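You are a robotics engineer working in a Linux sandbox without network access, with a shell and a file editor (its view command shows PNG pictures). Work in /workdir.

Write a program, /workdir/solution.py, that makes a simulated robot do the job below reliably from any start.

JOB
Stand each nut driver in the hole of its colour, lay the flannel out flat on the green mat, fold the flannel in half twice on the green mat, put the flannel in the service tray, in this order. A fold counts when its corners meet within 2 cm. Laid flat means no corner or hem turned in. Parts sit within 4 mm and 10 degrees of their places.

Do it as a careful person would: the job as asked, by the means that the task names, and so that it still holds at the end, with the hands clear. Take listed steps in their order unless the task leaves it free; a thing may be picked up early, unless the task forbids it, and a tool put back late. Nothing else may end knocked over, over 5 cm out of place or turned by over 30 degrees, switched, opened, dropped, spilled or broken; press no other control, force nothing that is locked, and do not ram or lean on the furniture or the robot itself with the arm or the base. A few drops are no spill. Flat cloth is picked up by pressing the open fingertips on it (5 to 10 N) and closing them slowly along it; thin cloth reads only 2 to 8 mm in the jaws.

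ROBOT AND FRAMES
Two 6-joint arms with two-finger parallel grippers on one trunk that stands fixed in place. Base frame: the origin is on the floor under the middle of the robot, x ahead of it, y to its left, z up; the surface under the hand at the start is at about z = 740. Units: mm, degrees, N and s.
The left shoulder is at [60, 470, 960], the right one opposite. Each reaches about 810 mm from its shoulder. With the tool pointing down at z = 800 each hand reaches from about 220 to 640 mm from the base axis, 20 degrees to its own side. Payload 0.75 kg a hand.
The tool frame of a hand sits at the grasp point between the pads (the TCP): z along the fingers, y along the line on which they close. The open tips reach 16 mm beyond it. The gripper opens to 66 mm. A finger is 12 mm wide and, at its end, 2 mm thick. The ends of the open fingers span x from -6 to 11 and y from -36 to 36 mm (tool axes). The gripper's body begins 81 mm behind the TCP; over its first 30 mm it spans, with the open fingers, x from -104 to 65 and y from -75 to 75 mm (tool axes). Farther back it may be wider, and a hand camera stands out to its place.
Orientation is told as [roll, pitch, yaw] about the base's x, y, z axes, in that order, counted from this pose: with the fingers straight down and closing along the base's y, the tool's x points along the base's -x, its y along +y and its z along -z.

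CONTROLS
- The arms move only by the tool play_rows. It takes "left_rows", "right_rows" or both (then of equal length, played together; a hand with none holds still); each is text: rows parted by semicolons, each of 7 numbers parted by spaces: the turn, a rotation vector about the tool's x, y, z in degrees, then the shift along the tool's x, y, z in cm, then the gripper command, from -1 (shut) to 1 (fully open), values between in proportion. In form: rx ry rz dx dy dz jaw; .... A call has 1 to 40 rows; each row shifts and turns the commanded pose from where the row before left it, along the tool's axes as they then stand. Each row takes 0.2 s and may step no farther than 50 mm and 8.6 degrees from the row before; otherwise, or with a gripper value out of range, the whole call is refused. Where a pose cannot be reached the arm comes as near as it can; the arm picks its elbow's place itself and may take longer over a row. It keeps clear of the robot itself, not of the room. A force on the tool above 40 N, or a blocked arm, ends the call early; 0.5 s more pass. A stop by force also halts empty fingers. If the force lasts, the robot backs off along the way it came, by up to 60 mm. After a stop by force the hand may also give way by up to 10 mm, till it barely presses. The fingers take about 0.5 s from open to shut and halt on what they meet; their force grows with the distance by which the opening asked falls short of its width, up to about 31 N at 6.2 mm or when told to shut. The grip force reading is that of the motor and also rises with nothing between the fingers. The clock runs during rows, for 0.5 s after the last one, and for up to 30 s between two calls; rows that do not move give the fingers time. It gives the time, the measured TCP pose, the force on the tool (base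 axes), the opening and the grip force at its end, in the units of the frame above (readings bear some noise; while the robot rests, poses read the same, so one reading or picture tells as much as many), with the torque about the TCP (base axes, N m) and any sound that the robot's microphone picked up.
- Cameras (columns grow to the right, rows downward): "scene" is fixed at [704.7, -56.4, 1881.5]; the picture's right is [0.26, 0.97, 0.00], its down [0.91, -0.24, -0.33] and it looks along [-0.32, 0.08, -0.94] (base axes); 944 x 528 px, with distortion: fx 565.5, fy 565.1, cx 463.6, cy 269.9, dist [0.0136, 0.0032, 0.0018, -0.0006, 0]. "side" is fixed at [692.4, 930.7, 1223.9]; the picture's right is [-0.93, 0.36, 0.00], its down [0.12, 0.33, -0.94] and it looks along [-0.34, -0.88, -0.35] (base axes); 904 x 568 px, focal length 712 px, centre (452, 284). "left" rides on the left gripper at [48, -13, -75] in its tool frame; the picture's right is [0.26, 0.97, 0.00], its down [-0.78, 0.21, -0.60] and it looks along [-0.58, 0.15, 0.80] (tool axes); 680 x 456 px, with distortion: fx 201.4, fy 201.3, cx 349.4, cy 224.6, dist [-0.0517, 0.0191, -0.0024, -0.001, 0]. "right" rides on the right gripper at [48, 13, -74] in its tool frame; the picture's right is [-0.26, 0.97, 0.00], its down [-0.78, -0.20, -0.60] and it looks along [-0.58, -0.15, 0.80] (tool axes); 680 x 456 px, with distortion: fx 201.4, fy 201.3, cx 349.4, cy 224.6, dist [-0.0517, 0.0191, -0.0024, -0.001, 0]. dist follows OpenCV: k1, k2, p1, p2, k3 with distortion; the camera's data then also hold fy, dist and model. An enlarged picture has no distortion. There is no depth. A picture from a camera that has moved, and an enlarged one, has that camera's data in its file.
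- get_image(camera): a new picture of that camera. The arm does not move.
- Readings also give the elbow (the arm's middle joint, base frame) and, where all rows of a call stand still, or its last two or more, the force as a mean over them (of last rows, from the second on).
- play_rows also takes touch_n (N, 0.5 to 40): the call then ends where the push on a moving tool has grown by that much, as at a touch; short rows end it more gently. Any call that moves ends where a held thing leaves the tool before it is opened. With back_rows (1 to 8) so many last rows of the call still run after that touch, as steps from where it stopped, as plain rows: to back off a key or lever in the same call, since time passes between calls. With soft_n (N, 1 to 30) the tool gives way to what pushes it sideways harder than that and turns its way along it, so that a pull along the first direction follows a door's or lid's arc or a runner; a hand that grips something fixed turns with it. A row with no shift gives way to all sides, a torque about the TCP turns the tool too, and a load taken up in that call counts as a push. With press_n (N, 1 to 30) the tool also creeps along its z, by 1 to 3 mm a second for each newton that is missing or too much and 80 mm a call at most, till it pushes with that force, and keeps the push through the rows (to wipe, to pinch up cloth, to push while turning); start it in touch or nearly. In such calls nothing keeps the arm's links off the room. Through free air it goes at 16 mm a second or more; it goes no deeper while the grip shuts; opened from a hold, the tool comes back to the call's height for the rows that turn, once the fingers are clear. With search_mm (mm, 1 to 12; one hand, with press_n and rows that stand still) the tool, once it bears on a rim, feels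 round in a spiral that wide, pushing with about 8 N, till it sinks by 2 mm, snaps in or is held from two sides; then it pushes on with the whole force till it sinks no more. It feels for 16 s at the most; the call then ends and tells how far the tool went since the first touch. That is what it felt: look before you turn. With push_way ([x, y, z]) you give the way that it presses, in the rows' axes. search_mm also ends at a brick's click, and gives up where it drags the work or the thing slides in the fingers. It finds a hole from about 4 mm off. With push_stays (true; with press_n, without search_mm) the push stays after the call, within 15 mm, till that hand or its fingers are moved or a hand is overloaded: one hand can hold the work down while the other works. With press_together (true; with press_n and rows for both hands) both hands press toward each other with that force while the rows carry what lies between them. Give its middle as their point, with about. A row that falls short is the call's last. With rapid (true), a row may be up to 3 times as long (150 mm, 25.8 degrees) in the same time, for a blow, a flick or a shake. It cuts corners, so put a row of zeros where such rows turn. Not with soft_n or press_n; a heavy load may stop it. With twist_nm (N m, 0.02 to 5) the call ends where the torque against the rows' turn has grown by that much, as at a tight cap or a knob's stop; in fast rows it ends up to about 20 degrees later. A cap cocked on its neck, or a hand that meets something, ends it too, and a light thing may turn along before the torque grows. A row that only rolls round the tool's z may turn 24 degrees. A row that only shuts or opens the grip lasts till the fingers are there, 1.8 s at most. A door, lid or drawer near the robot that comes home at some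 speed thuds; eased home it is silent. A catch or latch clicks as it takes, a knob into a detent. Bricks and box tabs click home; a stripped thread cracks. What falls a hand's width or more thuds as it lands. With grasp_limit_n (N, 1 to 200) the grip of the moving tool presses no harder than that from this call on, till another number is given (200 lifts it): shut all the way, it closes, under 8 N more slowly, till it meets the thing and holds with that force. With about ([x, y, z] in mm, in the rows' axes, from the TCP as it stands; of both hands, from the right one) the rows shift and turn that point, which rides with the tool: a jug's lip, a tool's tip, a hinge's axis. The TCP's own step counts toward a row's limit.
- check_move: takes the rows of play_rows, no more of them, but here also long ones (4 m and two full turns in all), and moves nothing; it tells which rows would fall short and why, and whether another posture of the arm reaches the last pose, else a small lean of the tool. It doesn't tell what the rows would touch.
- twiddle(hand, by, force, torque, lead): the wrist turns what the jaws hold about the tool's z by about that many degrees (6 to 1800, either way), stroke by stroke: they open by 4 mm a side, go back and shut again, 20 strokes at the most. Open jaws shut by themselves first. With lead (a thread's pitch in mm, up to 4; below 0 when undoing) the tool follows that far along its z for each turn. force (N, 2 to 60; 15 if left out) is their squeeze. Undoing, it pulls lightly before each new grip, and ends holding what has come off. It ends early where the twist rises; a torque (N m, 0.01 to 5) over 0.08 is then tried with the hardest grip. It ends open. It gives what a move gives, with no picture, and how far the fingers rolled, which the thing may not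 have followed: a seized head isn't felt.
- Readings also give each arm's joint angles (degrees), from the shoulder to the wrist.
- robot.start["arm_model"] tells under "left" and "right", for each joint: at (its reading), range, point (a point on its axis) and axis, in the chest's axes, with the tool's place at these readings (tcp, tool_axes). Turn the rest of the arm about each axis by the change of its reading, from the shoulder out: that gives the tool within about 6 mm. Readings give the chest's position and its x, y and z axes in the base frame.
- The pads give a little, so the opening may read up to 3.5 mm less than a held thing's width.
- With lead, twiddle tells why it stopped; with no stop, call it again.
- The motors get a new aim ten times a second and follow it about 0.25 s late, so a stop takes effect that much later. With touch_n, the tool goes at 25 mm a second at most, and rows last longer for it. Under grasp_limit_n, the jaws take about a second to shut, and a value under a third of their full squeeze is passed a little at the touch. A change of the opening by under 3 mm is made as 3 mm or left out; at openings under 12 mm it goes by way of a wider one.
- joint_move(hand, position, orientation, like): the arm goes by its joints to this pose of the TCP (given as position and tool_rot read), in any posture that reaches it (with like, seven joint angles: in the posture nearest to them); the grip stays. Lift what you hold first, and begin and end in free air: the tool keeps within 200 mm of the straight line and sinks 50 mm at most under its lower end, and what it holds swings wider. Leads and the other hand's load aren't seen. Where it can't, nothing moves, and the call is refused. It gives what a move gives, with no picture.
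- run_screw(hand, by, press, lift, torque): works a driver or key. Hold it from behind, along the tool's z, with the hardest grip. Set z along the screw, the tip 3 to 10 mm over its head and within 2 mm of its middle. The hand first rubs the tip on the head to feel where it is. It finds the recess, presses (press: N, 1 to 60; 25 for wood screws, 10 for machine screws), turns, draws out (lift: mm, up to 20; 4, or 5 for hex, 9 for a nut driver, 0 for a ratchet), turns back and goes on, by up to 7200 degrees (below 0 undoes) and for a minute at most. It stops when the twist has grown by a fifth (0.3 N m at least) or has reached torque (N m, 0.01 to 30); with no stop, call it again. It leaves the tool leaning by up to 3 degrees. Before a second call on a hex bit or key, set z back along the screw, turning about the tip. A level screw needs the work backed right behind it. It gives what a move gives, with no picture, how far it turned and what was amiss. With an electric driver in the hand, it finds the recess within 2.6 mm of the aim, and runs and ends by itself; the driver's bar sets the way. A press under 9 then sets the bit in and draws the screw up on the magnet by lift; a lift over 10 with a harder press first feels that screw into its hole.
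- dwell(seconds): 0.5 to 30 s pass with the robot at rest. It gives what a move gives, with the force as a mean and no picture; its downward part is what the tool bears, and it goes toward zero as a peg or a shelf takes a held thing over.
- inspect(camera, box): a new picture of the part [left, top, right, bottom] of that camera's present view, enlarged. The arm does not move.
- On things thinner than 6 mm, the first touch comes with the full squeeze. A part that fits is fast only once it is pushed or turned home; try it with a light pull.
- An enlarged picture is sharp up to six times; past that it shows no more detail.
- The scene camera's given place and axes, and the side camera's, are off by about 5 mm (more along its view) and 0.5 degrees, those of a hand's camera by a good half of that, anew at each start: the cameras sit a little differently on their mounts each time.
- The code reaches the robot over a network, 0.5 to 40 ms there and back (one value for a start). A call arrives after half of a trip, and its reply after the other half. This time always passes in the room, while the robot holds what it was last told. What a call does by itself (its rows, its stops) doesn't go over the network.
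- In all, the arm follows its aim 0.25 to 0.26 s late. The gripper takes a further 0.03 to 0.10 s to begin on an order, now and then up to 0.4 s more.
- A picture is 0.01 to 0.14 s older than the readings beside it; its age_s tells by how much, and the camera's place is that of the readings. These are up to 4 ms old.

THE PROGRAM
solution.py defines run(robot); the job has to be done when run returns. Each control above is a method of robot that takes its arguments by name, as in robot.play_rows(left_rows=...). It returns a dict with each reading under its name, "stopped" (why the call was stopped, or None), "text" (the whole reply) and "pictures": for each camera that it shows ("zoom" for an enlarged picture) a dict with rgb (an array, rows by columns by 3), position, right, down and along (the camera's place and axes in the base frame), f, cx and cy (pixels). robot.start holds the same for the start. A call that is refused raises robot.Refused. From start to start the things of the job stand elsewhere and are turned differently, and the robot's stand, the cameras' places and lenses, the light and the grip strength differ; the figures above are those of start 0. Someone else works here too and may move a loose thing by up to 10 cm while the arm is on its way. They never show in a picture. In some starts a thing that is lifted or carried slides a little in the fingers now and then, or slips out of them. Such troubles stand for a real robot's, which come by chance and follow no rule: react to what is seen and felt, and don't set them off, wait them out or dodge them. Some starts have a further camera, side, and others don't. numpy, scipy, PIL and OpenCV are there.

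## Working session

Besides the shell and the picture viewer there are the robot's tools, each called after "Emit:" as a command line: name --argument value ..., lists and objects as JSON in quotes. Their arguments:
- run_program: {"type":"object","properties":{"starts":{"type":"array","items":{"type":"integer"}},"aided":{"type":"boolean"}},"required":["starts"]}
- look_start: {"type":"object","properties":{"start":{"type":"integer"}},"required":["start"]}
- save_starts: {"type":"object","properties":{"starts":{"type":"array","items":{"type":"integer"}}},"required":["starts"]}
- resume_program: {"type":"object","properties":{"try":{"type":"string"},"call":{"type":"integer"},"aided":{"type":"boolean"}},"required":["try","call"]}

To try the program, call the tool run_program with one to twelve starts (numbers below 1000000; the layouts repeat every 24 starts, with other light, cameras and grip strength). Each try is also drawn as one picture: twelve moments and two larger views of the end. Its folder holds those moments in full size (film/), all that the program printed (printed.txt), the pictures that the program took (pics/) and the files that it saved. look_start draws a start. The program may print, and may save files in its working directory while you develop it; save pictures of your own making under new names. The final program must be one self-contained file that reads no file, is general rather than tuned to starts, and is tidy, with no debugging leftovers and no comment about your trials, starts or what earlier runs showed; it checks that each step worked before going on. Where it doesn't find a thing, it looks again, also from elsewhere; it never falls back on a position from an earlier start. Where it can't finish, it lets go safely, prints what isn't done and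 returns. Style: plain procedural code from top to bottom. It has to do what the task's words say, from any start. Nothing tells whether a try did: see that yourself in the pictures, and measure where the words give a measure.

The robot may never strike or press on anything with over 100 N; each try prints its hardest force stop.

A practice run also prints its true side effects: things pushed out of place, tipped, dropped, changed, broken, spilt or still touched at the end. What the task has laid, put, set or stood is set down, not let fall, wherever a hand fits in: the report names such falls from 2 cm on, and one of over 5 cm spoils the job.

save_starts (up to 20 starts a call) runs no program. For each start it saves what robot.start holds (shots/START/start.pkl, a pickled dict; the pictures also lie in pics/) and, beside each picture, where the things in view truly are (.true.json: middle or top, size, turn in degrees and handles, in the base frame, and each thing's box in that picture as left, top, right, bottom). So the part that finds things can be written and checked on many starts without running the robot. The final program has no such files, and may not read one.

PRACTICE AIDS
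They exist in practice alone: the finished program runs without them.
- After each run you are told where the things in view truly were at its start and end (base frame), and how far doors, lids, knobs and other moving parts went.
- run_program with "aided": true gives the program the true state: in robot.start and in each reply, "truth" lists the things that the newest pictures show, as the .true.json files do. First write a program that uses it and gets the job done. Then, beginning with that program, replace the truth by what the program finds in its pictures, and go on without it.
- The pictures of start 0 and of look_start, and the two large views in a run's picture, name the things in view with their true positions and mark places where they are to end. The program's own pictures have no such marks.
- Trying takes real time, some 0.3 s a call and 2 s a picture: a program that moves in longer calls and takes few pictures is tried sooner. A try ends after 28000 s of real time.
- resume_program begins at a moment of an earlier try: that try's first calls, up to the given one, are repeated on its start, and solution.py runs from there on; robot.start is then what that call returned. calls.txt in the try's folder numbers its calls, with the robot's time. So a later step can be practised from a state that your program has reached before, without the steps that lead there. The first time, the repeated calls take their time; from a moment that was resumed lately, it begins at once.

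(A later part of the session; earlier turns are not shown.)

```bash
cd /workdir && cat src/k_spreading.py src/l_folding.py
```

```text
# ---------------------------------------------------------------- spreading the flannel
# Hung from a corner, the flannel has a stretch of its far hem level, next to the far end of a long edge.
# Stretched between these two, it hangs flat, with the other long edge free.

HANGING_Z = 1390.0
FLAP = 36.0  # how far a held edge lies beyond the fingertips when it is put down
HANG = SHORT_SIDE - FLAP  # from the fingertips down to the free edge, held by a long edge


def take_corner(cloth, useless):
    """With the right hand, pinch the flannel where it looks most like a true corner, but not near a useless place."""
    failed = []
    for _ in range(5):
        plans = []
        for corner in cloth.corners + [SimpleNamespace(place=cloth.middle, likeness=-0.5)]:
            plan = plan_pinch("right", cloth, corner.place, failed)
            if plan:
                worth = corner.likeness + length(corner.place - cloth.middle) / 800 - plan.cost / 100
                plans.append((worth - (useless is not None and length(plan.spot - useless) < 110), plan))
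        if not plans:
            break
        log("take worth %.2f cost %.0f" % (max(w for w, _ in plans), max(plans, key=lambda rated: rated[0])[1].cost))  # DEV
        plan = max(plans, key=lambda rated: rated[0])[1]
        if pinch(plan, cloth, 75.0 if cloth.share < 0.35 else 35.0):
            return
        let_go(["right"])
        cloth, failed = look_at_cloth(), failed + [plan.yaw]
    raise Mishap("the right hand could not pinch the flannel")


def hanging_spot():
    """A spot well inside the mat over which both hands can work."""
    local = np.stack(np.mgrid[-110:1:10, -110:201:10], -1).reshape(-1, 2)
    spots = from_frame(S.mat, local)
    return spots[np.argmin(distance_from("right", spots) + 3 * (distance_from("left", spots) - 720).clip(0)
                           + 2 * (330 - spots[:, 0]).clip(0) + (local - [-20, 0]) ** 2 @ [0.01, 0.004])]


def pointing(hand, place, lean, twist):
    """The posture at a place with the fingers leaning away from the shoulder, or None."""
    options = postures(hand, place, tool_axes(bearing(hand, place), lean) @ about_z(-twist), TIP, 1)
    return next((q for q in options if abs(q[3]) < 90 and q[2] > 28), None)


def roll_to(hand, angle):
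    """Turn the wrist's last joint, and let the flannel come to rest."""
    q = np.r_[S.goal[hand][:5], angle]
    carry({hand: list(np.linspace(S.goal[hand], q, int(abs(angle - S.goal[hand][5]) / 8) + 2)) + [q] * 4})


def sight_hem(stands, steepest):
    """Look from both stands of the left hand for the best spot on a level hem; None unless it is seen twice."""
    top, cameras, found = now_at("right")[0], [take_picture("left")], None
    facing = bearing("left", top)
    for _ in range(4):
        stands.reverse()
        follow({"left": line("left", S.goal["left"], *tool_pose("left", stands[0], TIP), step=20) + [stands[0]]})
        cameras.append(take_picture("left"))
        spots = [spot for spot in hem_spots(sorted(cameras[-2:], key=lambda camera: camera["position"][2]), top, facing)
                 if spot.slope < steepest and abs(spot.slant) < 35 and spot.contrast > 0.4 and 285 < spot.depth < 395]
        before, found = found, min(spots, key=lambda spot: spot.depth + spot.slope + 0.2 * abs(spot.slant), default=None)
        if found is None:
            return None
        log("hem", found.place, "depth %.0f slope %.0f slant %.0f contrast %.1f" % (found.depth, found.slope, found.slant, found.contrast))  # DEV
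        if before and min(length(spot.place - before.place) for spot in spots) < 5:
            return found
    return None


def grip_hem(spot):
    """From below, get the left hand's fingers round a hanging hem and shut them; returns whether they hold it."""
    forward = at_height(direction(bearing("left", spot.place)), 0)
    options = (pointing("left", spot.place + 8 * (forward + UP), lean, 90) for lean in range(135, 109, -5))
    q = next((q for q in options if q is not None), None)
    if q is None:
        return False
    place, axes = tool_pose("left", q, TIP)
    before = line("left", q, place - 65 * axes[:, 2])[-1]
    follow({"left": swing("left", S.goal["left"], before)}, 44.0)
    settle(["left"], 2.0)
    move("left", place, axes, step=14)
    set_opening(["left"], 0.0, 3)
    move("left", place - 45 * forward, step=14)
    log("HELD hem", holds_cloth("left"), width("left"), "lean %.0f" % np.degrees(np.arccos(-axes[2, 2]))); snap(); take_picture("left")  # DEV
    return holds_cloth("left")


def catch_hem():
    """Hang the flannel from the right hand and turn it till the left hand can take its level hem."""
    spot = hanging_spot()
    top, facing = at_height(spot, HANGING_Z), bearing("left", spot)
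    roll = 160.0 * np.sign(S.goal["right"][5])
    glide([{"right": above_mat(aimed_at("right")[0], 200)}, {"right": top}], {"right": bearing("right", spot) - 0.9 * roll})
    stands = [pointing("left", at_height(spot - 200 * direction(facing), HANGING_Z - depth), 97, 0) for depth in (400, 350)]
    travel("left", stands[0], FULLY_OPEN, 930)
    settle(["left"], 4.0)
    for turn, share in enumerate(np.r_[1:-1.1:-0.25, -0.6:1.1:0.4]):
        roll_to("right", share * roll)
        hem = sight_hem(stands, 12 if turn < 9 else 22)
        if hem and grip_hem(hem):
            return True
        if hem:
            move("left", aimed_at("left")[0] - at_height(50 * direction(facing), 30), opening=FULLY_OPEN)
            follow({"left": swing("left", S.goal["left"], stands[0])})
    snap()  # DEV
    return False


def trail_out():
    """Draw the flannel that hangs from the right hand along the mat, so that its lowest corner lies bare; returns where it lets go."""
    park(["left"], mat_corners(10))
    start, end = from_frame(S.mat, [[-20, 130], [-40, -170]])
    start = end + unit(start - end) * min(300, 300 - (distance_from("right", start) - 640))
    glide([{"right": above_mat(start, 500)}, {"right": above_mat(0.8 * start + 0.2 * end, 420)}, {"right": above_mat(end, 130)}])
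    let_go(["right"])
    return end


def farthest_left(height, side):
    """How far along the mat the left hand can carry the flannel at a height."""
    xs = np.arange(-200.0, 241.0, 4.0)
    reached = distance_from("left", from_frame(S.mat, np.c_[xs, np.full(len(xs), side)])) < reach_at("left", height)
    return xs[reached].max(initial=xs[0])


def home_side():
    """How far left on the mat the flannel is to lie: the more so, the farther the mat is from the left shoulder."""
    return np.interp(distance_from("left", S.mat), [720, 860], [196, 222])


def near_limit():
    """How near the robot an edge may lie on the mat and still be taken."""
    return max(-188.0, 238 - S.mat[0])


def lay_away(span, side, height=HANG + 16):
    """Lay the flannel that hangs roughly by a long edge down away from the robot, so that its free edge lies nearest."""
    start = max(230 - S.mat[0], -205)
    while farthest_left(110, side) < start + 225:
        side += 5
    run = min(290.0, farthest_left(110, side) - start)
    station = lambda x, height: abreast(from_frame(S.mat, [start + x, side]), span, height)
    glide([station(10, height + 40), station(0, height)])
    set_opening(HANDS, 0.0, 4)
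    glide([station(200, height - 100)], step=36)
    glide([station(run, 110)], step=18)
    let_go(HANDS)


def open_up(cloth, useless):
    """Get a long edge of the flannel to lie on the near side of the mat; failing that, returns where the useless grip lies."""
    take_corner(cloth, useless)
    if not catch_hem():
        return trail_out()
    end = abreast(from_frame(S.mat, [-100, home_side() - 35]), 290, 390)
    halfway = {hand: (aimed_at(hand)[0] + end[hand]) / 2 for hand in HANDS}
    halfway["right"] += 60 * unit(halfway["right"] - halfway["left"])
    glide([halfway, end])
    span = stretch() - 6
    lay_away(span, home_side() - 18 + min(span - 382, 0), HANG)
    return None


def plan_hem_grip(hand, grip):
    on_mat = to_frame(S.mat, grip.place)[0] > 9 - MAT_HALF[0]
    return on_mat and plan_sweep(hand, grip.place, grip.inward, facing(hand, grip.place, grip.inward + 90))


def take_near_side(cloth):
    """Slide the ends of the near side to where the hands can take them, and take them; returns the grips and their plans."""
    for _ in range(6):
        grips = near_grips(cloth)
        if not grips:
            break
        plans = [plan_hem_grip(hand, grips[hand]) for hand in HANDS]
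        if all(plans) and sweep(plans, cloth):
            return grips, plans
        if not all(plans):
            hand = HANDS[bool(plans[0])]
            place = to_frame(S.mat, grips[hand].place)
            goal = [max(280 - S.mat[0], -175), home_side() - grips[hand].beyond if hand == "left" else place[1]]
            inward = unit(cloth.middle - grips[hand].place)
            slide(cloth, grips[hand].place + np.arange(40, 200, 5)[:, None] * inward, from_frame(S.mat, goal) - grips[hand].place)
        cloth = look_at_cloth()
    raise Mishap("the near side of the flannel is out of reach")


def lift_edge(cloth):
    """Take the near side by its ends and stretch it in the air along the mat; returns the span, and where the left hand is."""
    grips, plans = take_near_side(cloth)
    side = home_side() - grips["left"].beyond
    hang_up(from_frame(S.mat, [-90, side]), HANG + 62, {plan.hand: S.mat[2] + plan.yaw - plan.inward for plan in plans})
    return stretch(), side


def lay_out(span, side):
    """Lay the flannel that hangs by a long edge flat toward the robot, till that edge falls open over the table's."""
    station = lambda x, height: abreast(from_frame(S.mat, [x, side]), span, height)
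    run = HANG + 45
    far = min(near_limit() - 50 + FLAP + run, farthest_left(HANG + 25, side))
    near = max(far - run, 212 - S.mat[0])
    log("LAY OUT far %.0f near %.0f short %.0f" % (far, near, near - far + run))  # DEV
    glide([station(far, HANG + 44)])
    settle(HANDS, 5.0)
    glide([station(far - 5, HANG + 18), station(far - 45, HANG - 14)], step=18)
    glide([station(near + 55, 62)], step=18)
    lead_edge(station(near, 0), S.mat[2] + 180, 19, 0)
    leave_edge()


def shift_on_to_mat(cloth, depth):
    """The least shift that brings the flannel wholly on to the mat. Its near edge may hang over the table's."""
    corners = to_frame(S.mat, four_corners(cloth))
    if corners[:2, 0].min() < -MAT_HALF[0] - 12:
        corners[:2, 0] = corners[2:, 0] - depth
    low, high = np.array([near_limit(), 3 - MAT_HALF[1]]), MAT_HALF - 3
    return about_z(S.mat[2])[:2, :2] @ np.clip(0, low - corners.min(0), high - corners.max(0))


def slide_flat(cloth, shift):
    """Slide the flannel from as near its leading side as a hand reaches; returns how it then lies."""
    slide(cloth, cloth.middle + np.arange(130, -1, -10)[:, None] * unit(shift), shift)
    return look_at_cloth()


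def slide_on_to_mat(cloth, depth):
    """Slide the flannel that lies flat and this deep wholly on to the mat; returns how it then lies."""
    for _ in range(3):
        shift = shift_on_to_mat(cloth, depth)
        if length(shift) < 6:
            break
        cloth = slide_flat(cloth, shift + 5 * unit(shift))
    return cloth


def smooth_out(cloth):
    """Slide the flannel that has been laid out on to the mat, and flatten its corners; returns how it then lies."""
    cloth = slide_on_to_mat(cloth, SHORT_SIDE)
    if cloth.share > 0.93 and unevenness(cloth) > 0.7:
        for corner, way in zip(oblong(cloth), squareness(cloth) + np.array(DIAGONALS)):
            lack = (corner - outermost(cloth, way)) @ direction(way)
            log("corner lack %.0f" % lack)  # DEV
            if 10 < lack < 38:
                comb(corner - (2 * lack + 18) * direction(way), way)
        cloth = look_at_cloth()
    if 0.7 < unevenness(cloth) < 1.8:
        for way in DIAGONALS[:2]:
            pat_corner(cloth, S.mat[2] + way)
        cloth = look_at_cloth()
    return cloth


def spread_flannel(folded):
    """Get the flannel flat on the mat, a long edge toward the robot; returns how it lies."""
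    laid_out, layings, useless = False, 0, None
    for _ in range(30):
        cloth = look_at_cloth()
        save_state("round%d" % S.count)  # DEV
        if laid_out and cloth.share > 0.7 or unevenness(cloth) < 1.8:
            cloth = smooth_out(cloth)
            if unevenness(cloth) < 1 and length(shift_on_to_mat(cloth, SHORT_SIDE)) < 10:
                return cloth
        try:
            grips = near_grips(cloth)
            log("GRIPS", [(g.place, int(g.inward), int(g.beyond)) for g in grips.values()], grips and side_is_straight(cloth, grips))  # DEV
            if layings < 5 and not folded and grips and side_is_straight(cloth, grips):
                # A hem that is turned under comes out only when it hangs free, so the edges take turns.
                laid_out = not laid_out and length(grips["left"].place - grips["right"].place) > LONG_SIDE - 77
                layings += 1
                log("DO", "lay_out" if laid_out else "lay_away")  # DEV
                (lay_out if laid_out else lay_away)(*lift_edge(cloth))
            else:
                laid_out, layings, folded = False, 0, False
                log("DO open_up")  # DEV
                useless = open_up(cloth, useless)
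        except Mishap as mishap:
            log("MISHAP", mishap)  # DEV
            laid_out = False
            put_down()
    raise Trouble("the flannel could not be laid flat")


# ---------------------------------------------------------------- the first fold, with both hands

STRIP_DEPTH = 166.0  # of the flannel folded once


def take_near_edge(cloth):
    """Take the edge that faces the robot by both its ends, the hands facing each other; returns how far from the corners."""
    for _ in range(4):
        near_left, near_right, far_right, far_left = four_corners(cloth)
        way = heading(far_left + far_right - near_left - near_right)
        for inset in (24.0, 18.0, 12.0):
            edges = [near_left, near_right] + np.array([[inset], [-inset]]) * unit(near_right - near_left)
            plans = [plan_sweep(hand, edge, way, way + turn) for hand, edge, turn in zip(HANDS, edges, (-90, 90))]
            if all(plans):
                return sweep(plans, cloth) and inset
        cloth = slide_flat(cloth, from_frame(S.mat, [max(-196, 250 - S.mat[0]), 231]) - near_left)
    raise Trouble("the near edge of the flannel is out of reach")


def far_edge(way):
    """The left and the right corner of the edge that lies farthest along a heading, and the distance between them."""
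    cloth = cloth_on_table()
    describe(cloth)  # DEV
    if cloth is None:
        raise Mishap("the flannel is not to be seen")
    corners = np.array([outermost(cloth, way + side) for side in (45, -45)])
    return corners, length(corners[1] - corners[0])


def draw_near(inset):
    """Raise the held edge over the near side of the mat till the far edge is in reach; returns that edge."""
    held = np.array([aimed_at(hand)[0][:2] for hand in HANDS])
    wanted, side = near_limit() + STRIP_DEPTH - 8, min(to_frame(S.mat, held[0])[1], 185.0)
    reached = lambda tilt: low_pose("left", [from_frame(S.mat, [wanted - FLAP + 9, side])], S.mat[2] - 90,
                                    S.mat[2] + 180, tilt, TABLE_Z + 20)
    while side < 220 - inset and not reached(5):
        side += 4
    while wanted > -74 and not reached(-10):
        wanted -= 4
    ends = from_frame(S.mat, [max(-205, 205 - S.mat[0]), side] - np.array([[0, 0], [0, length(held[1] - held[0])]]))
    height = STRIP_DEPTH - 26
    lead_edge(dict(zip(HANDS, (held + ends) / 2)), S.mat[2], 0.6 * height, 0)
    for _ in range(4):
        lead_edge(dict(zip(HANDS, ends)), S.mat[2], height, 0)
        corners, size = far_edge(S.mat[2])
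        if abs(size - LONG_SIDE) > 22:
            raise Mishap("the far edge of the flannel is not to be seen")
        beyond = to_frame(S.mat, corners)[:, 0].min() - wanted
        log("beyond", beyond, height)  # DEV
        if beyond < 10:
            break
        height += beyond
    return corners, size


def lay_over(inset):
    """Lead the held edge over to the far one, let go, and stroke its corners out."""
    span, (corners, size) = span_of(aimed_at), draw_near(inset)

    def lead(short, height, tilt):
        way = heading(corners[1] - corners[0]) + 90
        ends = corners.mean(0) + np.array([[-span], [span]]) / 2 * direction(way - 90) - (FLAP + short) * direction(way)
        lead_edge(dict(zip(HANDS, ends)), way, height, tilt)
        return way

    seen, seen_size = far_edge(lead(135, 143, 0))
    log("far edge", seen - corners, size, seen_size)  # DEV
    if abs(seen_size - size) < 6:
        corners = seen
    for station in ((90, 110, 0), (42, 66, 10), (10, 30, 20)):
        lead(*station)
    settle(HANDS, 2.5)
    way = lead(0, 19, 20)
    gaps("lowered", way, 1)  # DEV
    leave_edge()
    gaps("released", way, 1)  # DEV
    for corner, side in zip(corners[::-1], (90, -90)):
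        comb(corner + 24 * direction(way + side) - 72 * direction(way), way)
    gaps("combed", way, 1)  # DEV


def depths_of(cloth, way):
    """Near both ends of the edge that lies farthest along a heading, how far it is back to the fold."""
    lanes, steps = np.linspace(0.08, 0.92, 22), np.arange(-30.0, 270.0)
    left, right = (outermost(cloth, way + side) for side in (45, -45))
    starts, back = left + lanes[:, None] * (right - left), -direction(way)
    depths = np.sum(value_at(cloth, cloth.mask, starts[:, None] + steps[:, None] * back), 1)
    eye = camera_at("scene")["position"]
    depths -= 5 * np.abs((eye[:2] - starts) @ back - depths) / (eye[2] - TABLE_Z)
    log("DEPTHS", depths.round().astype(int))  # DEV
    return np.polyval(np.polyfit(lanes, depths, 1), [0.08, 0.92])


def check_fold(cloth, way, size, depth):
    """The outline has this size only where the corners meet."""
    corners = np.array([outermost(cloth, way + side) for side in DIAGONALS])
    sides, depths = sides_of(corners), depths_of(cloth, way)
    log("FOLDED?", sides, depths, sides_of(oblong(cloth))[:2], "share %.3f" % cloth.share)  # DEV
    if np.abs(depths - depth).max() > 10 or np.abs(sides - [size, depth] * 2).max() > 20:
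        raise Mishap("the corners of a fold do not meet")


def fold_once(inset):
    """Lay the held near edge on the far one, and pat the corners and the fold flat; returns how the flannel then lies."""
    lay_over(inset)
    strip = slide_on_to_mat(look_at_cloth(), STRIP_DEPTH)
    way = squareness(strip)
    for side in (45, -45):
        pat_corner(strip, way + side)
    pat(oblong(strip)[1] + 10 * direction(way) + np.outer([196, 165, 130, 100, 75, 50, 28, 10], direction(way + 90)))
    strip = look_at_cloth()
    gaps("patted", way, 1); corner_snaps(strip, way); save_state("fold1")  # DEV
    check_fold(strip, squareness(strip), LONG_SIDE, STRIP_DEPTH)
    return strip


# ---------------------------------------------------------------- the second fold, with the right hand
# Taken up from the mat, layers slide on each other. They are held fast only where they jut out, so that
# a finger gets under them: over the table's right edge, and over the tray's wall.

PACKET_LENGTH = 194.0  # of the flannel folded twice
TABLE_EDGE, OVERHANG = -253.0, 31.0  # in the mat's y
GRIP_LANE = 70.0  # how far from the first fold the end of the strip is held
# The way of the held end: the share of the distance, the height, and by how much the fingertips trail.
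FOLD_COURSE = ((0.01, 14, -30), (0.05, 26, 15), (0.13, 34, 50), (0.35, 42, 35), (0.7, 46, 5), (0.97, 46, -10), (1.0, 22, -15))


def slide_to_edge(cloth, lane):
    """Slide the folded flannel till its right end juts out over the table's edge.

    That end droops, so its place is reckoned from the other one. Returns how the flannel lies, and both ends of a lane along it.
    """
    size = sides_of(oblong(cloth))[0]
    for _ in range(5):
        way = squareness(cloth) - 90
        left = oblong(cloth)[0] + lane * direction(way + 90)
        right = left + size * direction(way)
        x, y = to_frame(S.mat, right)
        log("EDGE", size, x, y, wrap(way + 90 - S.mat[2]))  # DEV
        if abs(y - TABLE_EDGE + OVERHANG) < 8 and near_limit() - 15 < x - lane < -30:
            return cloth, left, right
        shift = from_frame(S.mat, [np.clip(x - lane, near_limit(), -50) + lane, TABLE_EDGE - OVERHANG]) - right
        along = np.arange(85, size - 60, 10)[::1 if shift @ direction(way) > 0 else -1, None]
        slide(cloth, right + (STRIP_DEPTH / 2 - lane) * direction(way + 90) - along * direction(way), shift, wrap(S.mat[2] - 90 - way))
        cloth = look_at_cloth()
    raise Mishap("the flannel could not be slid to the table's edge")


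def take_jutting_end(hand, cloth, spot, way, heights, tilt):
    """Bring a fingertip up to a spot under an end that juts out along a heading, and shut the other finger on it."""
    axes = tipped(tool_axes(S.mat[2] + wrap(way + 90 - S.mat[2], 180)), way + 180, tilt)
    toe = lambda opening: TIP + [0, -np.sign(axes[2, 1]) * opening / 2, 0]
    before = spot + 55 * direction(way)
    options = [q for q in postures(hand, above_mat(before, heights[0]), axes, toe(FULLY_OPEN), 1) if q[4] > 0]
    if not options:
        raise Trouble("the folded flannel is out of reach")
    travel(hand, options[0], FULLY_OPEN, TABLE_Z + 130)
    settle([hand], 2.0, toe(FULLY_OPEN))
    if not lies_as_before(cloth):
        return False
    move(hand, above_mat(spot, heights[0]), axes, toe(FULLY_OPEN), step=10)
    move(hand, above_mat(spot, heights[1]), axes, toe(FULLY_OPEN), step=7)
    tipsnap([hand], 60)  # DEV
    openings, path = np.r_[np.linspace(FULLY_OPEN, 16, 7), 0, 0, 0], [S.goal[hand]]
    for opening in openings:
        path.append(solve_near(hand, above_mat(spot, heights[1] + 6 - opening / 11), axes, path[-1], toe(opening)))
    follow({hand: path[1:]}, openings)
    log("HELD fold", width(hand), S.last[hand + "_grasp_force"]); tipsnap([hand], 60)  # DEV
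    if holds_cloth(hand):
        return True
    set_opening([hand], FULLY_OPEN)
    move(hand, above_mat(before, heights[1] - 10), axes, toe(FULLY_OPEN), step=12)
    return False


def take_at_edge(cloth, lane, low):
    """With the right hand, take the right end of the folded flannel at the table's edge.

    Returns the place of the fingertips, and where they have to go for that end to lie on the left one.
    """
    for _ in range(4):
        cloth, left, right = slide_to_edge(cloth, lane)
        way, bite = heading(right - left), TABLE_EDGE - 5 - to_frame(S.mat, right)[1]
        save_state("edge%d" % S.count)  # DEV
        if take_jutting_end("right", cloth, right - bite * direction(way), way, (low, 0), 62):
            return aimed_at("right")[0][:2], left + (bite + 3) * direction(way)
        cloth = look_at_cloth()
        cloth = slide_flat(cloth, 70 * direction(S.mat[2] + 90)) if to_frame(S.mat, cloth.outline)[:, 1].min() < TABLE_EDGE else cloth
    raise Mishap("the end of the folded flannel could not be taken")


def fold_again(strip):
    """Turn the right end of the strip over and lay it on the left one; returns how the flannel then lies."""
    start, end = take_at_edge(strip, GRIP_LANE, -42)
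    way = heading(end - start)
    for share, height, tilt in FOLD_COURSE:
        lead_edge({"right": start + share * (end - start)}, way, height, tilt, 0, 66.0 * share)
    settle(["right"], 2.0)
    gaps("lowered", way); zsnap(square_round(end, 130, TABLE_Z + 10))  # DEV
    openings = np.arange(10.0, 61.0, 10.0)
    shifts = openings[:, None] * at_height(1.1 * direction(way), 0.13)
    follow({"right": [line("right", S.goal["right"], aimed_at("right")[0] + shift)[-1] for shift in shifts]}, openings)
    draw_off({"right": 50 * UP}, 12)
    packet = look_at_cloth()
    gaps("released", way); topsnap(packet.middle, 130)  # DEV
    pat_corner(packet, way - 45)
    packet = look_at_cloth()
    gaps("patted", way); topsnap(packet.middle, 130); zsnap(square_round(packet.middle, 110, TABLE_Z)); save_state("fold2")  # DEV
    check_fold(packet, squareness(packet) + 90, STRIP_DEPTH, PACKET_LENGTH)
    return packet


def fold_flannel():
    """Lay the flannel flat and fold it twice; where a fold goes wrong, begin afresh."""
    inset = None
    for _ in range(12):
        cloth = spread_flannel(bool(inset))
        save_state("flat")  # DEV
        inset = take_near_edge(cloth)
        try:
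            if inset:
                return fold_again(fold_once(inset))
        except Mishap as mishap:
            log("MISHAP fold", mishap)  # DEV
            put_down()
    raise Trouble("the folds did not meet")
```

```bash
cd /workdir && cat src/m_stowing.py src/y_dev.py src/z_run.py src/h_cloth_sight.py
```

```text
# ---------------------------------------------------------------- putting the flannel in the tray

WALL = TRAY_INSIDE[0][1]  # the inside of the wall next to the mat, in the tray's y
TRAY_LANE = -160.0  # in the tray's x: where the hand keeps clear of the nut drivers


def last_fold(packet, expected):
    """The middle of the last fold, which lies opposite the striped hems, and the heading from those hems to it."""
    corners = oblong(packet)
    middles = (corners + np.roll(corners, -1, 0)) / 2
    ways, scores = unit(np.roll(middles, 2, 0) - middles), []
    for middle, way in zip(middles, ways):
        band = middle + np.arange(-60, 61, 4)[:, None, None] * across(way) + np.arange(12, 45, 2)[:, None] * way
        scores.append(value_at(packet, packet.stripes, band).max(1).mean() + 0.3 * way @ direction(expected))
    side = np.argmax(scores)
    log("striped", np.array(scores) * 10, "depth", length(middles[side - 2] - middles[side]))  # DEV
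    return middles[side - 2], heading(ways[side])


def draw_on_to_wall():
    """With the right hand, draw the flannel round by the fold that it holds, and leave that on the tray's wall."""
    start = to_frame(S.mat, aimed_at("right")[0])
    move("right", above_mat(from_frame(S.mat, start + [0, 25]), 55), tool_axes(S.mat[2]), step=10)
    for x, y, turn in ((50, 25, 30), (100, 55, 65), (125, 115, 105), (115, 200, 150), (85, 300, 180)):
        glide([{"right": above_mat(from_frame(S.mat, start + [x, y]), 55)}], {"right": S.mat[2] + turn}, 18)
    ends = [above_mat(from_frame(S.tray, [x, WALL + 12]), height) for height in range(62, 111, 8) for x in np.arange(TRAY_LANE, -216, -5)]
    end = next((end for end in ends if reaching("right", end, 90) is not None), ends[-1])
    log("wall end", to_frame(S.tray, end), end[2] - TABLE_Z)  # DEV
    glide([{"right": above_mat(end[:2] - 150 * direction(S.tray[2] + 90), 55)}, {"right": end}], step=18)
    settle(["right"], 4.0)
    gaps("wall", S.mat[2] - 90); zsnap(square_round(end, 130, TABLE_Z + 10))  # DEV
    leave_edge(["right"])


def draw_into_tray(packet, fold, way):
    """With the left hand, take the fold from the tray's wall, and draw the flannel on to the floor."""
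    spot = fold - min(32, to_frame(S.tray, fold)[1] - WALL - 8) * direction(way)
    if take_jutting_end("left", packet, spot, way, (16, 38), 58):
        for y, height, tilt in ((-70, 52, 45), (30, 50, 35), (65, 28, 30)):
            lead_edge({"left": from_frame(S.tray, [TRAY_LANE, y])}, S.tray[2] + 90, height, tilt)
            gaps("drag", way + 180); zsnap(square_round(aimed_at("left")[0], 150, TABLE_Z + 10))  # DEV
        leave_edge(["left"])


def stow_flannel():
    """Draw the folded flannel into the tray by its last fold."""
    middle, way = S.mat[:2], S.mat[2] - 90
    for _ in range(12):
        packet = look_at_cloth(middle=middle)
        fold, way = last_fold(packet, way)
        inside, turn = to_frame(S.tray, fold)[1] - WALL, wrap(S.mat[2] - 90 - way)
        log("PACKET", sides_of(oblong(packet))[:2], "fold at", to_frame(S.mat, fold), "way %.0f inside %.0f" % (way, inside)); save_state("packet%d" % S.count); gaps("look", way + 180)  # DEV
        if within(S.tray, TRAY_INSIDE, packet.outline, 3).all():
            topsnap(packet.middle, 130); zsnap(square_round(packet.middle, 130, TABLE_Z))  # DEV
            return check_fold(packet, way + 180, STRIP_DEPTH, PACKET_LENGTH)
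        try:
            if inside > 110:
                slide(packet, fold - np.arange(45, 100, 10)[:, None] * direction(way), from_frame(S.tray, [TRAY_LANE, 95]) - fold)
            elif inside > 14:
                draw_into_tray(packet, fold, way)
            elif abs(turn) > 20:
                slide(packet, [packet.middle], from_frame(S.mat, [near_limit() + 120, -60]) - packet.middle, 1.03 * turn)
                way += turn
            else:
                take_at_edge(packet, STRIP_DEPTH / 2, -32)
                draw_on_to_wall()
                middle, way = from_frame(S.mat, [0, 200]), way + 180
        except Mishap as mishap:
            log("MISHAP stow", mishap)  # DEV
            let_go(HANDS)
    raise Trouble("the folded flannel could not be brought into the tray")


#DEVFILE
np.set_printoptions(precision=1, suppress=True, linewidth=250)
T0 = time.time(); S.debug = None; S.size = 0; S.cap = 2500
def log(*a):
    with open("log.txt", "a") as f: print(*a, file=f)
def report(hands, n, options, stopped):
    r = S.last
    log("[%4.0f %6.1f] n%d" % (time.time() - T0, r["t"], n), {k: v for k, v in options.items() if k != "push_way"} or "",
        *["| %s %s e%s q%s F%s w%.1f g%.0f" % (h[0], now_at(h)[0], now_at(h)[0] - aimed_at(h)[0], S.reading[h].round().astype(int), np.round(r[h + "_ft_force"]).astype(int), width(h), r[h + "_grasp_force"]) for h in hands], stopped or "")
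    if stopped or "press_n" in options and any(length(now_at(h)[0] - aimed_at(h)[0]) > 22 for h in hands): log("      TEXT", " ".join(l for l in r["text"].split("\n") if not l.startswith(("left_", "right_", "chest", "t:")))[:500])
def save_state(name):
    pickle.dump({k: v for k, v in vars(S).items() if k not in ("robot",)}, open(name + ".pkl", "wb"))
    log("STATE", name, "t", S.last["t"])
def load_state(robot, path):
    vars(S).update(pickle.load(open(path, "rb"))); S.robot = robot; S.cap = 2500; S.misses = getattr(S, 'misses', {h: 0 for h in HANDS})
def keep(name, obj): pickle.dump(obj, open(name + ".pkl", "wb"))
def show(name, rgb): cv2.imwrite(name + ".jpg", np.clip(rgb, 0, 255).astype(np.uint8)[..., ::-1])


def record(name, camera):
    S.count = getattr(S, "count", 0) + 1
    c = dict(camera); c["rgb"] = cv2.imencode(".jpg", camera["rgb"][..., ::-1], [cv2.IMWRITE_JPEG_QUALITY, 96])[1]
    keep("c%03d_%s" % (S.count, name), dict(camera=c, truth=getattr(S, "truth", None), tray=S.tray, mat=getattr(S, "mat", None), holes=S.holes,
         tool={h: now_at(h, TCP) for h in HANDS}, held=getattr(S, "held", None), t=S.last["t"]))
    log("   pic c%03d_%s" % (S.count, name))




def describe(cloth):
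    t = [o for o in (S.truth or []) if o["name"] == "flannel" and "own_corners" in o]
    if t: log("TRUTH", np.array(t[0]["own_corners"]).astype(int).tolist(), {k: v for k, v in t[0].items() if k in ("lies_open", "top_z", "foot_top_z", "folds")})
    if cloth is None: return log("no cloth")
    log("cloth share %.2f" % cloth.share, [(*c.place.round().astype(int).tolist(), int(c.angle), round(float(c.likeness), 2)) for c in cloth.corners])
    im = cloth.view.copy(); cell = lambda p: tuple(int(round(v)) for v in ((np.asarray(p)[:2] - cloth.origin) / CLOTH_CELL)[::-1])
    for p in cloth.outline[::2]: cv2.circle(im, cell(p), 0, (255, 0, 255), -1)
    for c in cloth.corners:
        cv2.circle(im, cell(c.place), 4, (255, 255, 255), 1)
        if c.likeness > 0.3: cv2.line(im, cell(c.place), cell(c.place + 40 * c.likeness * direction(c.long)), (0, 255, 255), 2)
    for k, p in enumerate(t[0]["own_corners"] if t else []): cv2.putText(im, str(k), tuple(np.add(cell(p), (-4, 4)).tolist()), 0, 0.45, (0, 0, 255), 2)
    show("v%03d" % S.count, im)
def snap(name="side"):
    try: r = S.robot.get_image(camera=name)
    except Exception as e: name = "scene"; r = S.robot.get_image(camera=name)
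    show("s%03d_%.0f_%s" % (S.count, S.last["t"], name), r["pictures"][name]["rgb"])
    t = [o for o in (r.get("truth") or []) if o["name"] == "flannel" and "own_corners" in o]
    if t and 0: log("HANG", (max(now_at(h)[0][2] for h in HANDS if S.opening[h] == 0) - np.array(t[0]["own_corners"])[:, 2]).astype(int) if min(S.opening.values()) == 0 else "")
def true_corners():
    return np.array([o for o in S.truth if o["name"] == "flannel" and "own_corners" in o][0]["own_corners"], float)
def take_over(robot, path):
    load_state(robot, path); note(robot.start); S.goal = dict(S.reading)
    for h in HANDS:
        S.command[h] = read_pose(robot.start, h); S.opening[h] = 0.0 if width(h) < 12 else FULLY_OPEN; S.adrift[h] = True; S.lead[h] = np.zeros(6); anchor(h)
def variant(first):
    import os
    k = max(int(n[:3]) for n in os.listdir('/workdir/runs') if n[:3].isdigit()); log("VARIANT", os.getcwd(), k, k - first)
    return k - first
def tell(tag):
    take_close_up("scene", mat_corners(70)); c = true_corners(); d = c[:, None] - c
    log("TRUTH", tag, c.astype(int).tolist(), "3d %.0f xy %.0f" % (length(d).max(), length(d[..., :2]).max()), [o["top_z"] for o in S.truth if o["name"] == "flannel"])
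def zsnap(points):
    if 'side' not in S.robot.start['pictures'] and not getattr(S, 'side', False): return
    r = S.robot.get_image(camera="side")["pictures"]["side"]; p = project(r, points); c = p.mean(0); h = np.abs(p - c).max()
    z = S.robot.inspect(camera="side", box=[int(c[0] - h), int(c[1] - h * .6), int(c[0] + h), int(c[1] + h * .6)])
    show("h%03d_%.0f" % (S.count, S.last["t"]), z["pictures"]["zoom"]["rgb"])
def truth_now():
    S.truth = S.robot.get_image(camera="scene")["truth"]; return true_corners()
def tipsnap(hands=HANDS, half=45):
    for hand in hands:
        p, a = now_at(hand); cam = take_close_up(hand, p + np.array([[0, -half, -half], [0, half, -half], [0, half, half * .6], [0, -half, half * .6]]) @ a.T); show("h%03d_%s" % (S.count, hand), cam["rgb"])
    c = truth_now(); log("TIPS", *[(c[np.argmin(length(c - now_at(h)[0] + [0, 0, -3]))] - now_at(h)[0]).astype(int) for h in hands], [width(h) for h in hands])
def topsnap(centre, half=115, z=748):
    cam = take_close_up("scene", square_round(centre, half, z)); show("h%03d_top" % S.count, top_view(cam, centre[:2], half, z, 0.4)[0]); log("TOP", S.count, centre, true_corners().astype(int).tolist())
def pairs(tag):
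    c = true_corners(); d = c[:, None] - c; o = np.argsort(length(d[0])); p = [(0, o[1]), tuple(o[2:])]
    log("PAIRS", tag, *["3d %.0f xy %.0f" % (length(c[a] - c[b]), length((c[a] - c[b])[:2])) for a, b in p])
def gaps(tag, way, fold=None):
    """true corner offsets against the lowest corner, along `way` (toward the hems) and to the left of it"""
    c = truth_now(); a = direction(way); d = c[:, None] - c; rel = lambda p, q: np.r_[(p - q)[:2] @ a, (p - q)[:2] @ across(a), (p - q)[2]].round().astype(int).tolist()
    if fold:
        o = np.argsort(c[:, :2] @ across(a))[::-1]; ps = [sorted(p, key=lambda k: c[k, 2]) for p in (o[:2], o[2:])]
        log("GAPS1", tag, *[rel(c[t], c[b]) for b, t in ps], "3d %.0f" % max(length(c[t] - c[b]) for b, t in ps))
    else:
        b = np.argmin(c[:, 2]); log("GAPS2", tag, *[rel(c[(b + k) % 4], c[b]) for k in (1, 2, 3)], "3d %.0f xy %.0f" % (length(d).max(), length(d[..., :2]).max()))
def corner_snaps(cloth, way):
    for side in (45, -45): topsnap(outermost(cloth, way + side) - 25 * direction(way + side), 60)
# ---------------------------------------------------------------- the job

def clear_away():
    """Put down what is still held, and take the hands out of the way."""
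    if min(S.opening.values()) == 0:
        put_down()
    park(HANDS, square_round(np.array([480.0, 0.0]), 300, TABLE_Z))


def run(robot):
    begin(robot)
    steps = [("finding the mat and the holes", survey), ("standing the nut drivers", stand_drivers),
             ("laying the flannel flat and folding it", fold_flannel), ("putting the flannel in the tray", stow_flannel)]
    try:
        while steps:
            steps[0][1]()
            save_state("after%d" % (4 - len(steps)))  # DEV
            steps.pop(0)
        print("Done.")
    except (Trouble, robot.Refused) as trouble:
        print("Not done: %s (%s)." % ("; ".join(name for name, _ in steps), trouble))
        import traceback; log(traceback.format_exc())  # DEV
        try:
            clear_away()
        except (Trouble, robot.Refused) as trouble:
            print("The hands could not be taken out of the way (%s)." % trouble)
# ---------------------------------------------------------------- seeing the flannel

LONG_SIDE, SHORT_SIDE, HEM, CLOTH_CELL = 392.0, 335.0, 17.0, 1.5
DIAGONALS = (135, 225, 315, 45)  # toward the near left, near right, far right and far left corner


def cloth_in(camera, centre, half, z):
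    """The flannel in a top view: its mask, its outline and where its red stripes are, or None."""
    view, places, valid = top_view(camera, centre, half, z, CLOTH_CELL)
    warmth = (view[..., 0] - view[..., 2]) / (view.sum(-1) + 20)
    on_mat = within(S.mat, (-MAT_HALF, MAT_HALF), places, -4)
    in_tray = within(S.tray, TRAY_OUTSIDE, places, 12)
    yellow = (view[..., 1] - view[..., 2]) / (view.sum(-1) + 20)
    sure = valid & (warmth > 0.18) & (yellow > 0.15)
    if sure.sum() < 500:
        return None
    usual, usual_yellow = np.median(warmth[sure]), np.median(yellow[sure])
    stripes = (warmth > 0.9 * usual) & (tint(view)[..., 0] > np.median(tint(view)[sure, 0]) + 0.28)
    mask = np.where(on_mat, warmth > 0.45 * usual, (yellow > 0.68 * usual_yellow) & (warmth > 0.7 * usual)
                    | stripes & ~in_tray) & valid
    mask = cv2.morphologyEx(mask.astype(np.uint8), cv2.MORPH_OPEN, np.ones((3, 3), np.uint8))
    mask = cv2.morphologyEx(mask, cv2.MORPH_CLOSE, cv2.getStructuringElement(cv2.MORPH_ELLIPSE, (7, 7)))
    contour = max(cv2.findContours(mask, cv2.RETR_EXTERNAL, cv2.CHAIN_APPROX_NONE)[0], key=cv2.contourArea, default=None)
    if contour is None or cv2.contourArea(contour) * CLOTH_CELL ** 2 < 6000:
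        return None
    mask = cv2.drawContours(np.zeros_like(mask), [contour], 0, 1, -1)
    outline = ndimage.gaussian_filter1d(places[contour[:, 0, 1], contour[:, 0, 0]], 1.0, 0, mode="wrap")
    ground = (mask == 0) & ((view[..., 1] > 1.12 * view[..., 0]) | (warmth > 0.06) & ~on_mat)
    cloth = SimpleNamespace(view=view, ground=ground, centre=centre, origin=places[0, 0], mask=mask.astype(np.float32), outline=evenly(outline, 2.0),
                            depth=cv2.distanceTransform(mask, cv2.DIST_L2, 5) * CLOTH_CELL - CLOTH_CELL / 2,
                            stripes=(stripes & (mask > 0)).astype(np.float32),
                            share=mask.sum() * CLOTH_CELL ** 2 / (LONG_SIDE * SHORT_SIDE), middle=places[mask > 0].mean(0))
    cloth.corners = sharp_corners(cloth)
    return cloth


def value_at(cloth, layer, places):
    places = np.asarray(places, float)
    cells = ((places[..., :2] - cloth.origin) / CLOTH_CELL)[..., ::-1]
    return sample(layer, cells.reshape(-1, 1, 2)).reshape(places.shape[:-1])


def evenly(outline, step):
    """A closed outline with its points evenly spaced, going anticlockwise."""
    closed = np.vstack([outline, outline[:1]])
    if np.sum(closed[:-1, 0] * closed[1:, 1] - closed[1:, 0] * closed[:-1, 1]) < 0:
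        closed = closed[::-1]
    run = np.r_[0, np.cumsum(length(np.diff(closed, axis=0)))]
    return np.stack([np.interp(np.arange(0, run[-1], step), run, closed[:, i]) for i in (0, 1)], -1)


def sharp_corners(cloth):
    """The points of the outline that jut out, each matched with the looks of a true corner."""
    outline = cloth.outline
    ahead, behind = (unit(np.roll(outline, shift, 0) - outline) for shift in (-12, 12))
    angles = np.degrees(np.arctan2(ahead[:, 0] * behind[:, 1] - ahead[:, 1] * behind[:, 0], np.sum(ahead * behind, 1))) % 360
    peaks = np.flatnonzero((angles == ndimage.minimum_filter1d(angles, 17, mode="wrap")) & (angles < 145))
    return [match_corner(cloth, outline[i], heading(ahead[i]) + angles[i] / 2, angles[i]) for i in peaks]


def match_corner(cloth, place, inward, angle):
    """Fit two square edges, with a stripe beside the short one; `long` is the long one's heading."""
    steps = np.arange(4.0, 35.0, 5.0)
    row = lambda offset: np.stack([np.full(len(steps), offset), steps], -1)
    inside, outside = (np.vstack([row(offset), row(offset)[:, ::-1]]) for offset in (3.0, -3.0))
    places = place + np.stack(np.mgrid[-6:7:1.5, -6:7:1.5], -1).reshape(-1, 1, 2)
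    best = SimpleNamespace(place=place, inward=inward, angle=angle, long=inward, likeness=0.0)
    for turn in np.arange(-20, 21, 4):
        for side in (-1, 1):
            axes = np.array([direction(inward + turn + 45 * side), direction(inward + turn - 45 * side)])
            seen = lambda layer, points: value_at(cloth, layer, places + points @ axes).mean(1)
            stripe = np.max([seen(cloth.stripes, row(offset)) for offset in HEM + np.array([-3, 0, 3])], 0)
            likeness = (seen(cloth.mask, inside) * (1 - seen(cloth.mask, outside))) ** 2 * (0.3 + 0.7 * stripe)
            if likeness.max() > max(best.likeness, 0.2):
                fitted = places[likeness > likeness.max() - 0.02, 0].mean(0)
                best = SimpleNamespace(place=fitted, inward=inward + turn, angle=angle, long=inward + turn + 45 * side,
                                       likeness=likeness.max())
    return best


def near_grips(cloth):
    """For each hand, the outermost spot where the side that faces the robot runs straight across the stripes."""
    slopes = np.gradient(ndimage.gaussian_filter(cloth.stripes, 1.5))
    along = S.mat[2] - 90 + wrap(np.angle(np.sum((slopes[0] + 1j * slopes[1]) ** 2), True) / 2 - S.mat[2] + 90, 180)
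    chords = np.roll(cloth.outline, -7, 0) - cloth.outline
    before, after = np.roll(unit(chords), 7, 0), unit(chords)
    local = to_frame(np.array([0, 0, along]), cloth.outline)
    allowed = np.full(len(local), 24.0)
    for corner in cloth.corners:
        if corner.likeness > 0.6 and abs(wrap(corner.long - along, 180)) < 40:
            allowed[length(cloth.outline - corner.place) < 24] = 42.0
    straight = np.minimum(before @ direction(along), after @ direction(along)) > np.cos(np.radians(allowed))
    if abs(wrap(along - S.mat[2] + 90)) > 40 or straight.sum() < 80:
        return {}
    spots = np.flatnonzero(straight & (np.abs(local[:, 1] - np.median(local[straight, 1])) < 20 + allowed))
    grips = {}
    for hand, sign, inset in zip(HANDS, (-1, 1), (4, 7)):
        i = (spots[np.argmax(sign * local[spots, 0])] - sign * inset) % len(local)
        inner = cloth.outline[(i - 18 * sign) % len(local)]
        beyond = np.max(sign * (local[local[:, 1] < local[i, 1] + 70, 0] - local[i, 0]))
        grips[hand] = SimpleNamespace(place=cloth.outline[i], index=i, beyond=beyond,
                                      inward=wrap(heading(sign * (cloth.outline[i] - inner)) + 90))
    return grips


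def side_is_straight(cloth, grips):
    """Whether the flannel lies broad, and its outline runs fairly straight from one grip to the other."""
    left, right = grips["left"], grips["right"]
    arc = np.roll(cloth.outline, -left.index, 0)[:(right.index - left.index) % len(cloth.outline) + 1]
    chord = right.place - left.place
    return cloth.share > 0.42 and length(chord) > 235 and np.abs((arc - left.place) @ across(unit(chord))).max() < 28


def sides_of(corners):
    return length(np.roll(corners, -1, 0) - corners)


def outermost(cloth, way):
    """The corner of the outline that lies farthest along a heading."""
    place = cloth.outline[np.argmax(cloth.outline @ direction(way))]
    seen = min(cloth.corners, key=lambda corner: length(corner.place - place), default=None)
    return seen.place if seen and seen.likeness > 0.6 and length(seen.place - place) < 6 else place


def squareness(cloth):
    """The heading nearest to the mat's along which the sides of an oblong outline run."""
    sides = np.roll(cloth.outline, -10, 0) - cloth.outline
    return S.mat[2] + np.angle(np.sum(np.exp(4j * (np.arctan2(sides[:, 1], sides[:, 0]) - np.radians(S.mat[2])))), True) / 4


def four_corners(cloth):
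    """The corners of an outline, anticlockwise from the one nearest the mat's near left."""
    return np.array([outermost(cloth, squareness(cloth) + way) for way in DIAGONALS])


def oblong(cloth):
    """The same corners, but of the oblong that fits the sides best."""
    frame = np.array([0, 0, squareness(cloth)])
    local = to_frame(frame, cloth.outline)
    runs = unit(np.roll(local, -5, 0) - np.roll(local, 5, 0)) @ direction(np.array([270, 0, 90, 180]))
    near, right, far, left = (np.median(local[run > 0.9 * run.max(), i % 2]) for i, run in enumerate(runs.T))
    return from_frame(frame, [[near, left], [near, right], [far, right], [far, left]])


def unevenness(cloth):
    """Below 1 where the flannel lies with a long edge toward the robot, and no corner or hem turned in."""
    corners = four_corners(cloth)
    lack = np.tile([LONG_SIDE, SHORT_SIDE], 2) - sides_of(corners)
    dent = max(cv2.pointPolygonTest(corners.astype(np.float32), tuple(point), True) for point in cloth.outline)
    likeness = [max((each.likeness for each in cloth.corners if length(each.place - corner) < 10), default=0) for corner in corners]
    log("flat?", lack, "dent %.1f" % dent, np.array(likeness) * 10, "share %.3f" % cloth.share, to_frame(S.mat, corners).astype(int).tolist())  # DEV
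    return max(lack.max() / 16, dent / 14, (1 - cloth.share) / 0.025, (1 - min(likeness)) / 0.55)


def cloth_on_table(middle=None):
    """The flannel as seen from above, in a field round the mat or round another middle."""
    middle = S.mat[:2] if middle is None else middle
    return cloth_in(take_close_up("scene", mat_corners(90) + at_height(middle - S.mat[:2], 0)), middle, MAT_HALF + 130, TABLE_Z + 3)


def look_at_cloth(hands=HANDS, middle=None):
    """Move these hands out of the way and look at the flannel from above."""
    park(hands, mat_corners(10) if middle is None else np.vstack([mat_corners(10), tray_corners()]))
    cloth = cloth_on_table(middle)
    describe(cloth)  # DEV
    if time.time() - T0 > S.cap: raise Trouble('time')  # DEV
    if cloth is None:
        raise Trouble("the flannel is not to be seen")
    return cloth


def lies_as_before(cloth):
    """Whether no part of the flannel has come on to ground that was bare."""
    now = cloth_on_table(cloth.centre)
    bare = ndimage.binary_erosion(cloth.ground, iterations=5)
    if now is not None and np.sum(now.mask[bare]) * CLOTH_CELL ** 2 >= 1500: log("MOVED", np.sum(now.mask[bare]) * CLOTH_CELL ** 2)  # DEV
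    return now is not None and np.sum(now.mask[bare]) * CLOTH_CELL ** 2 < 1500
```

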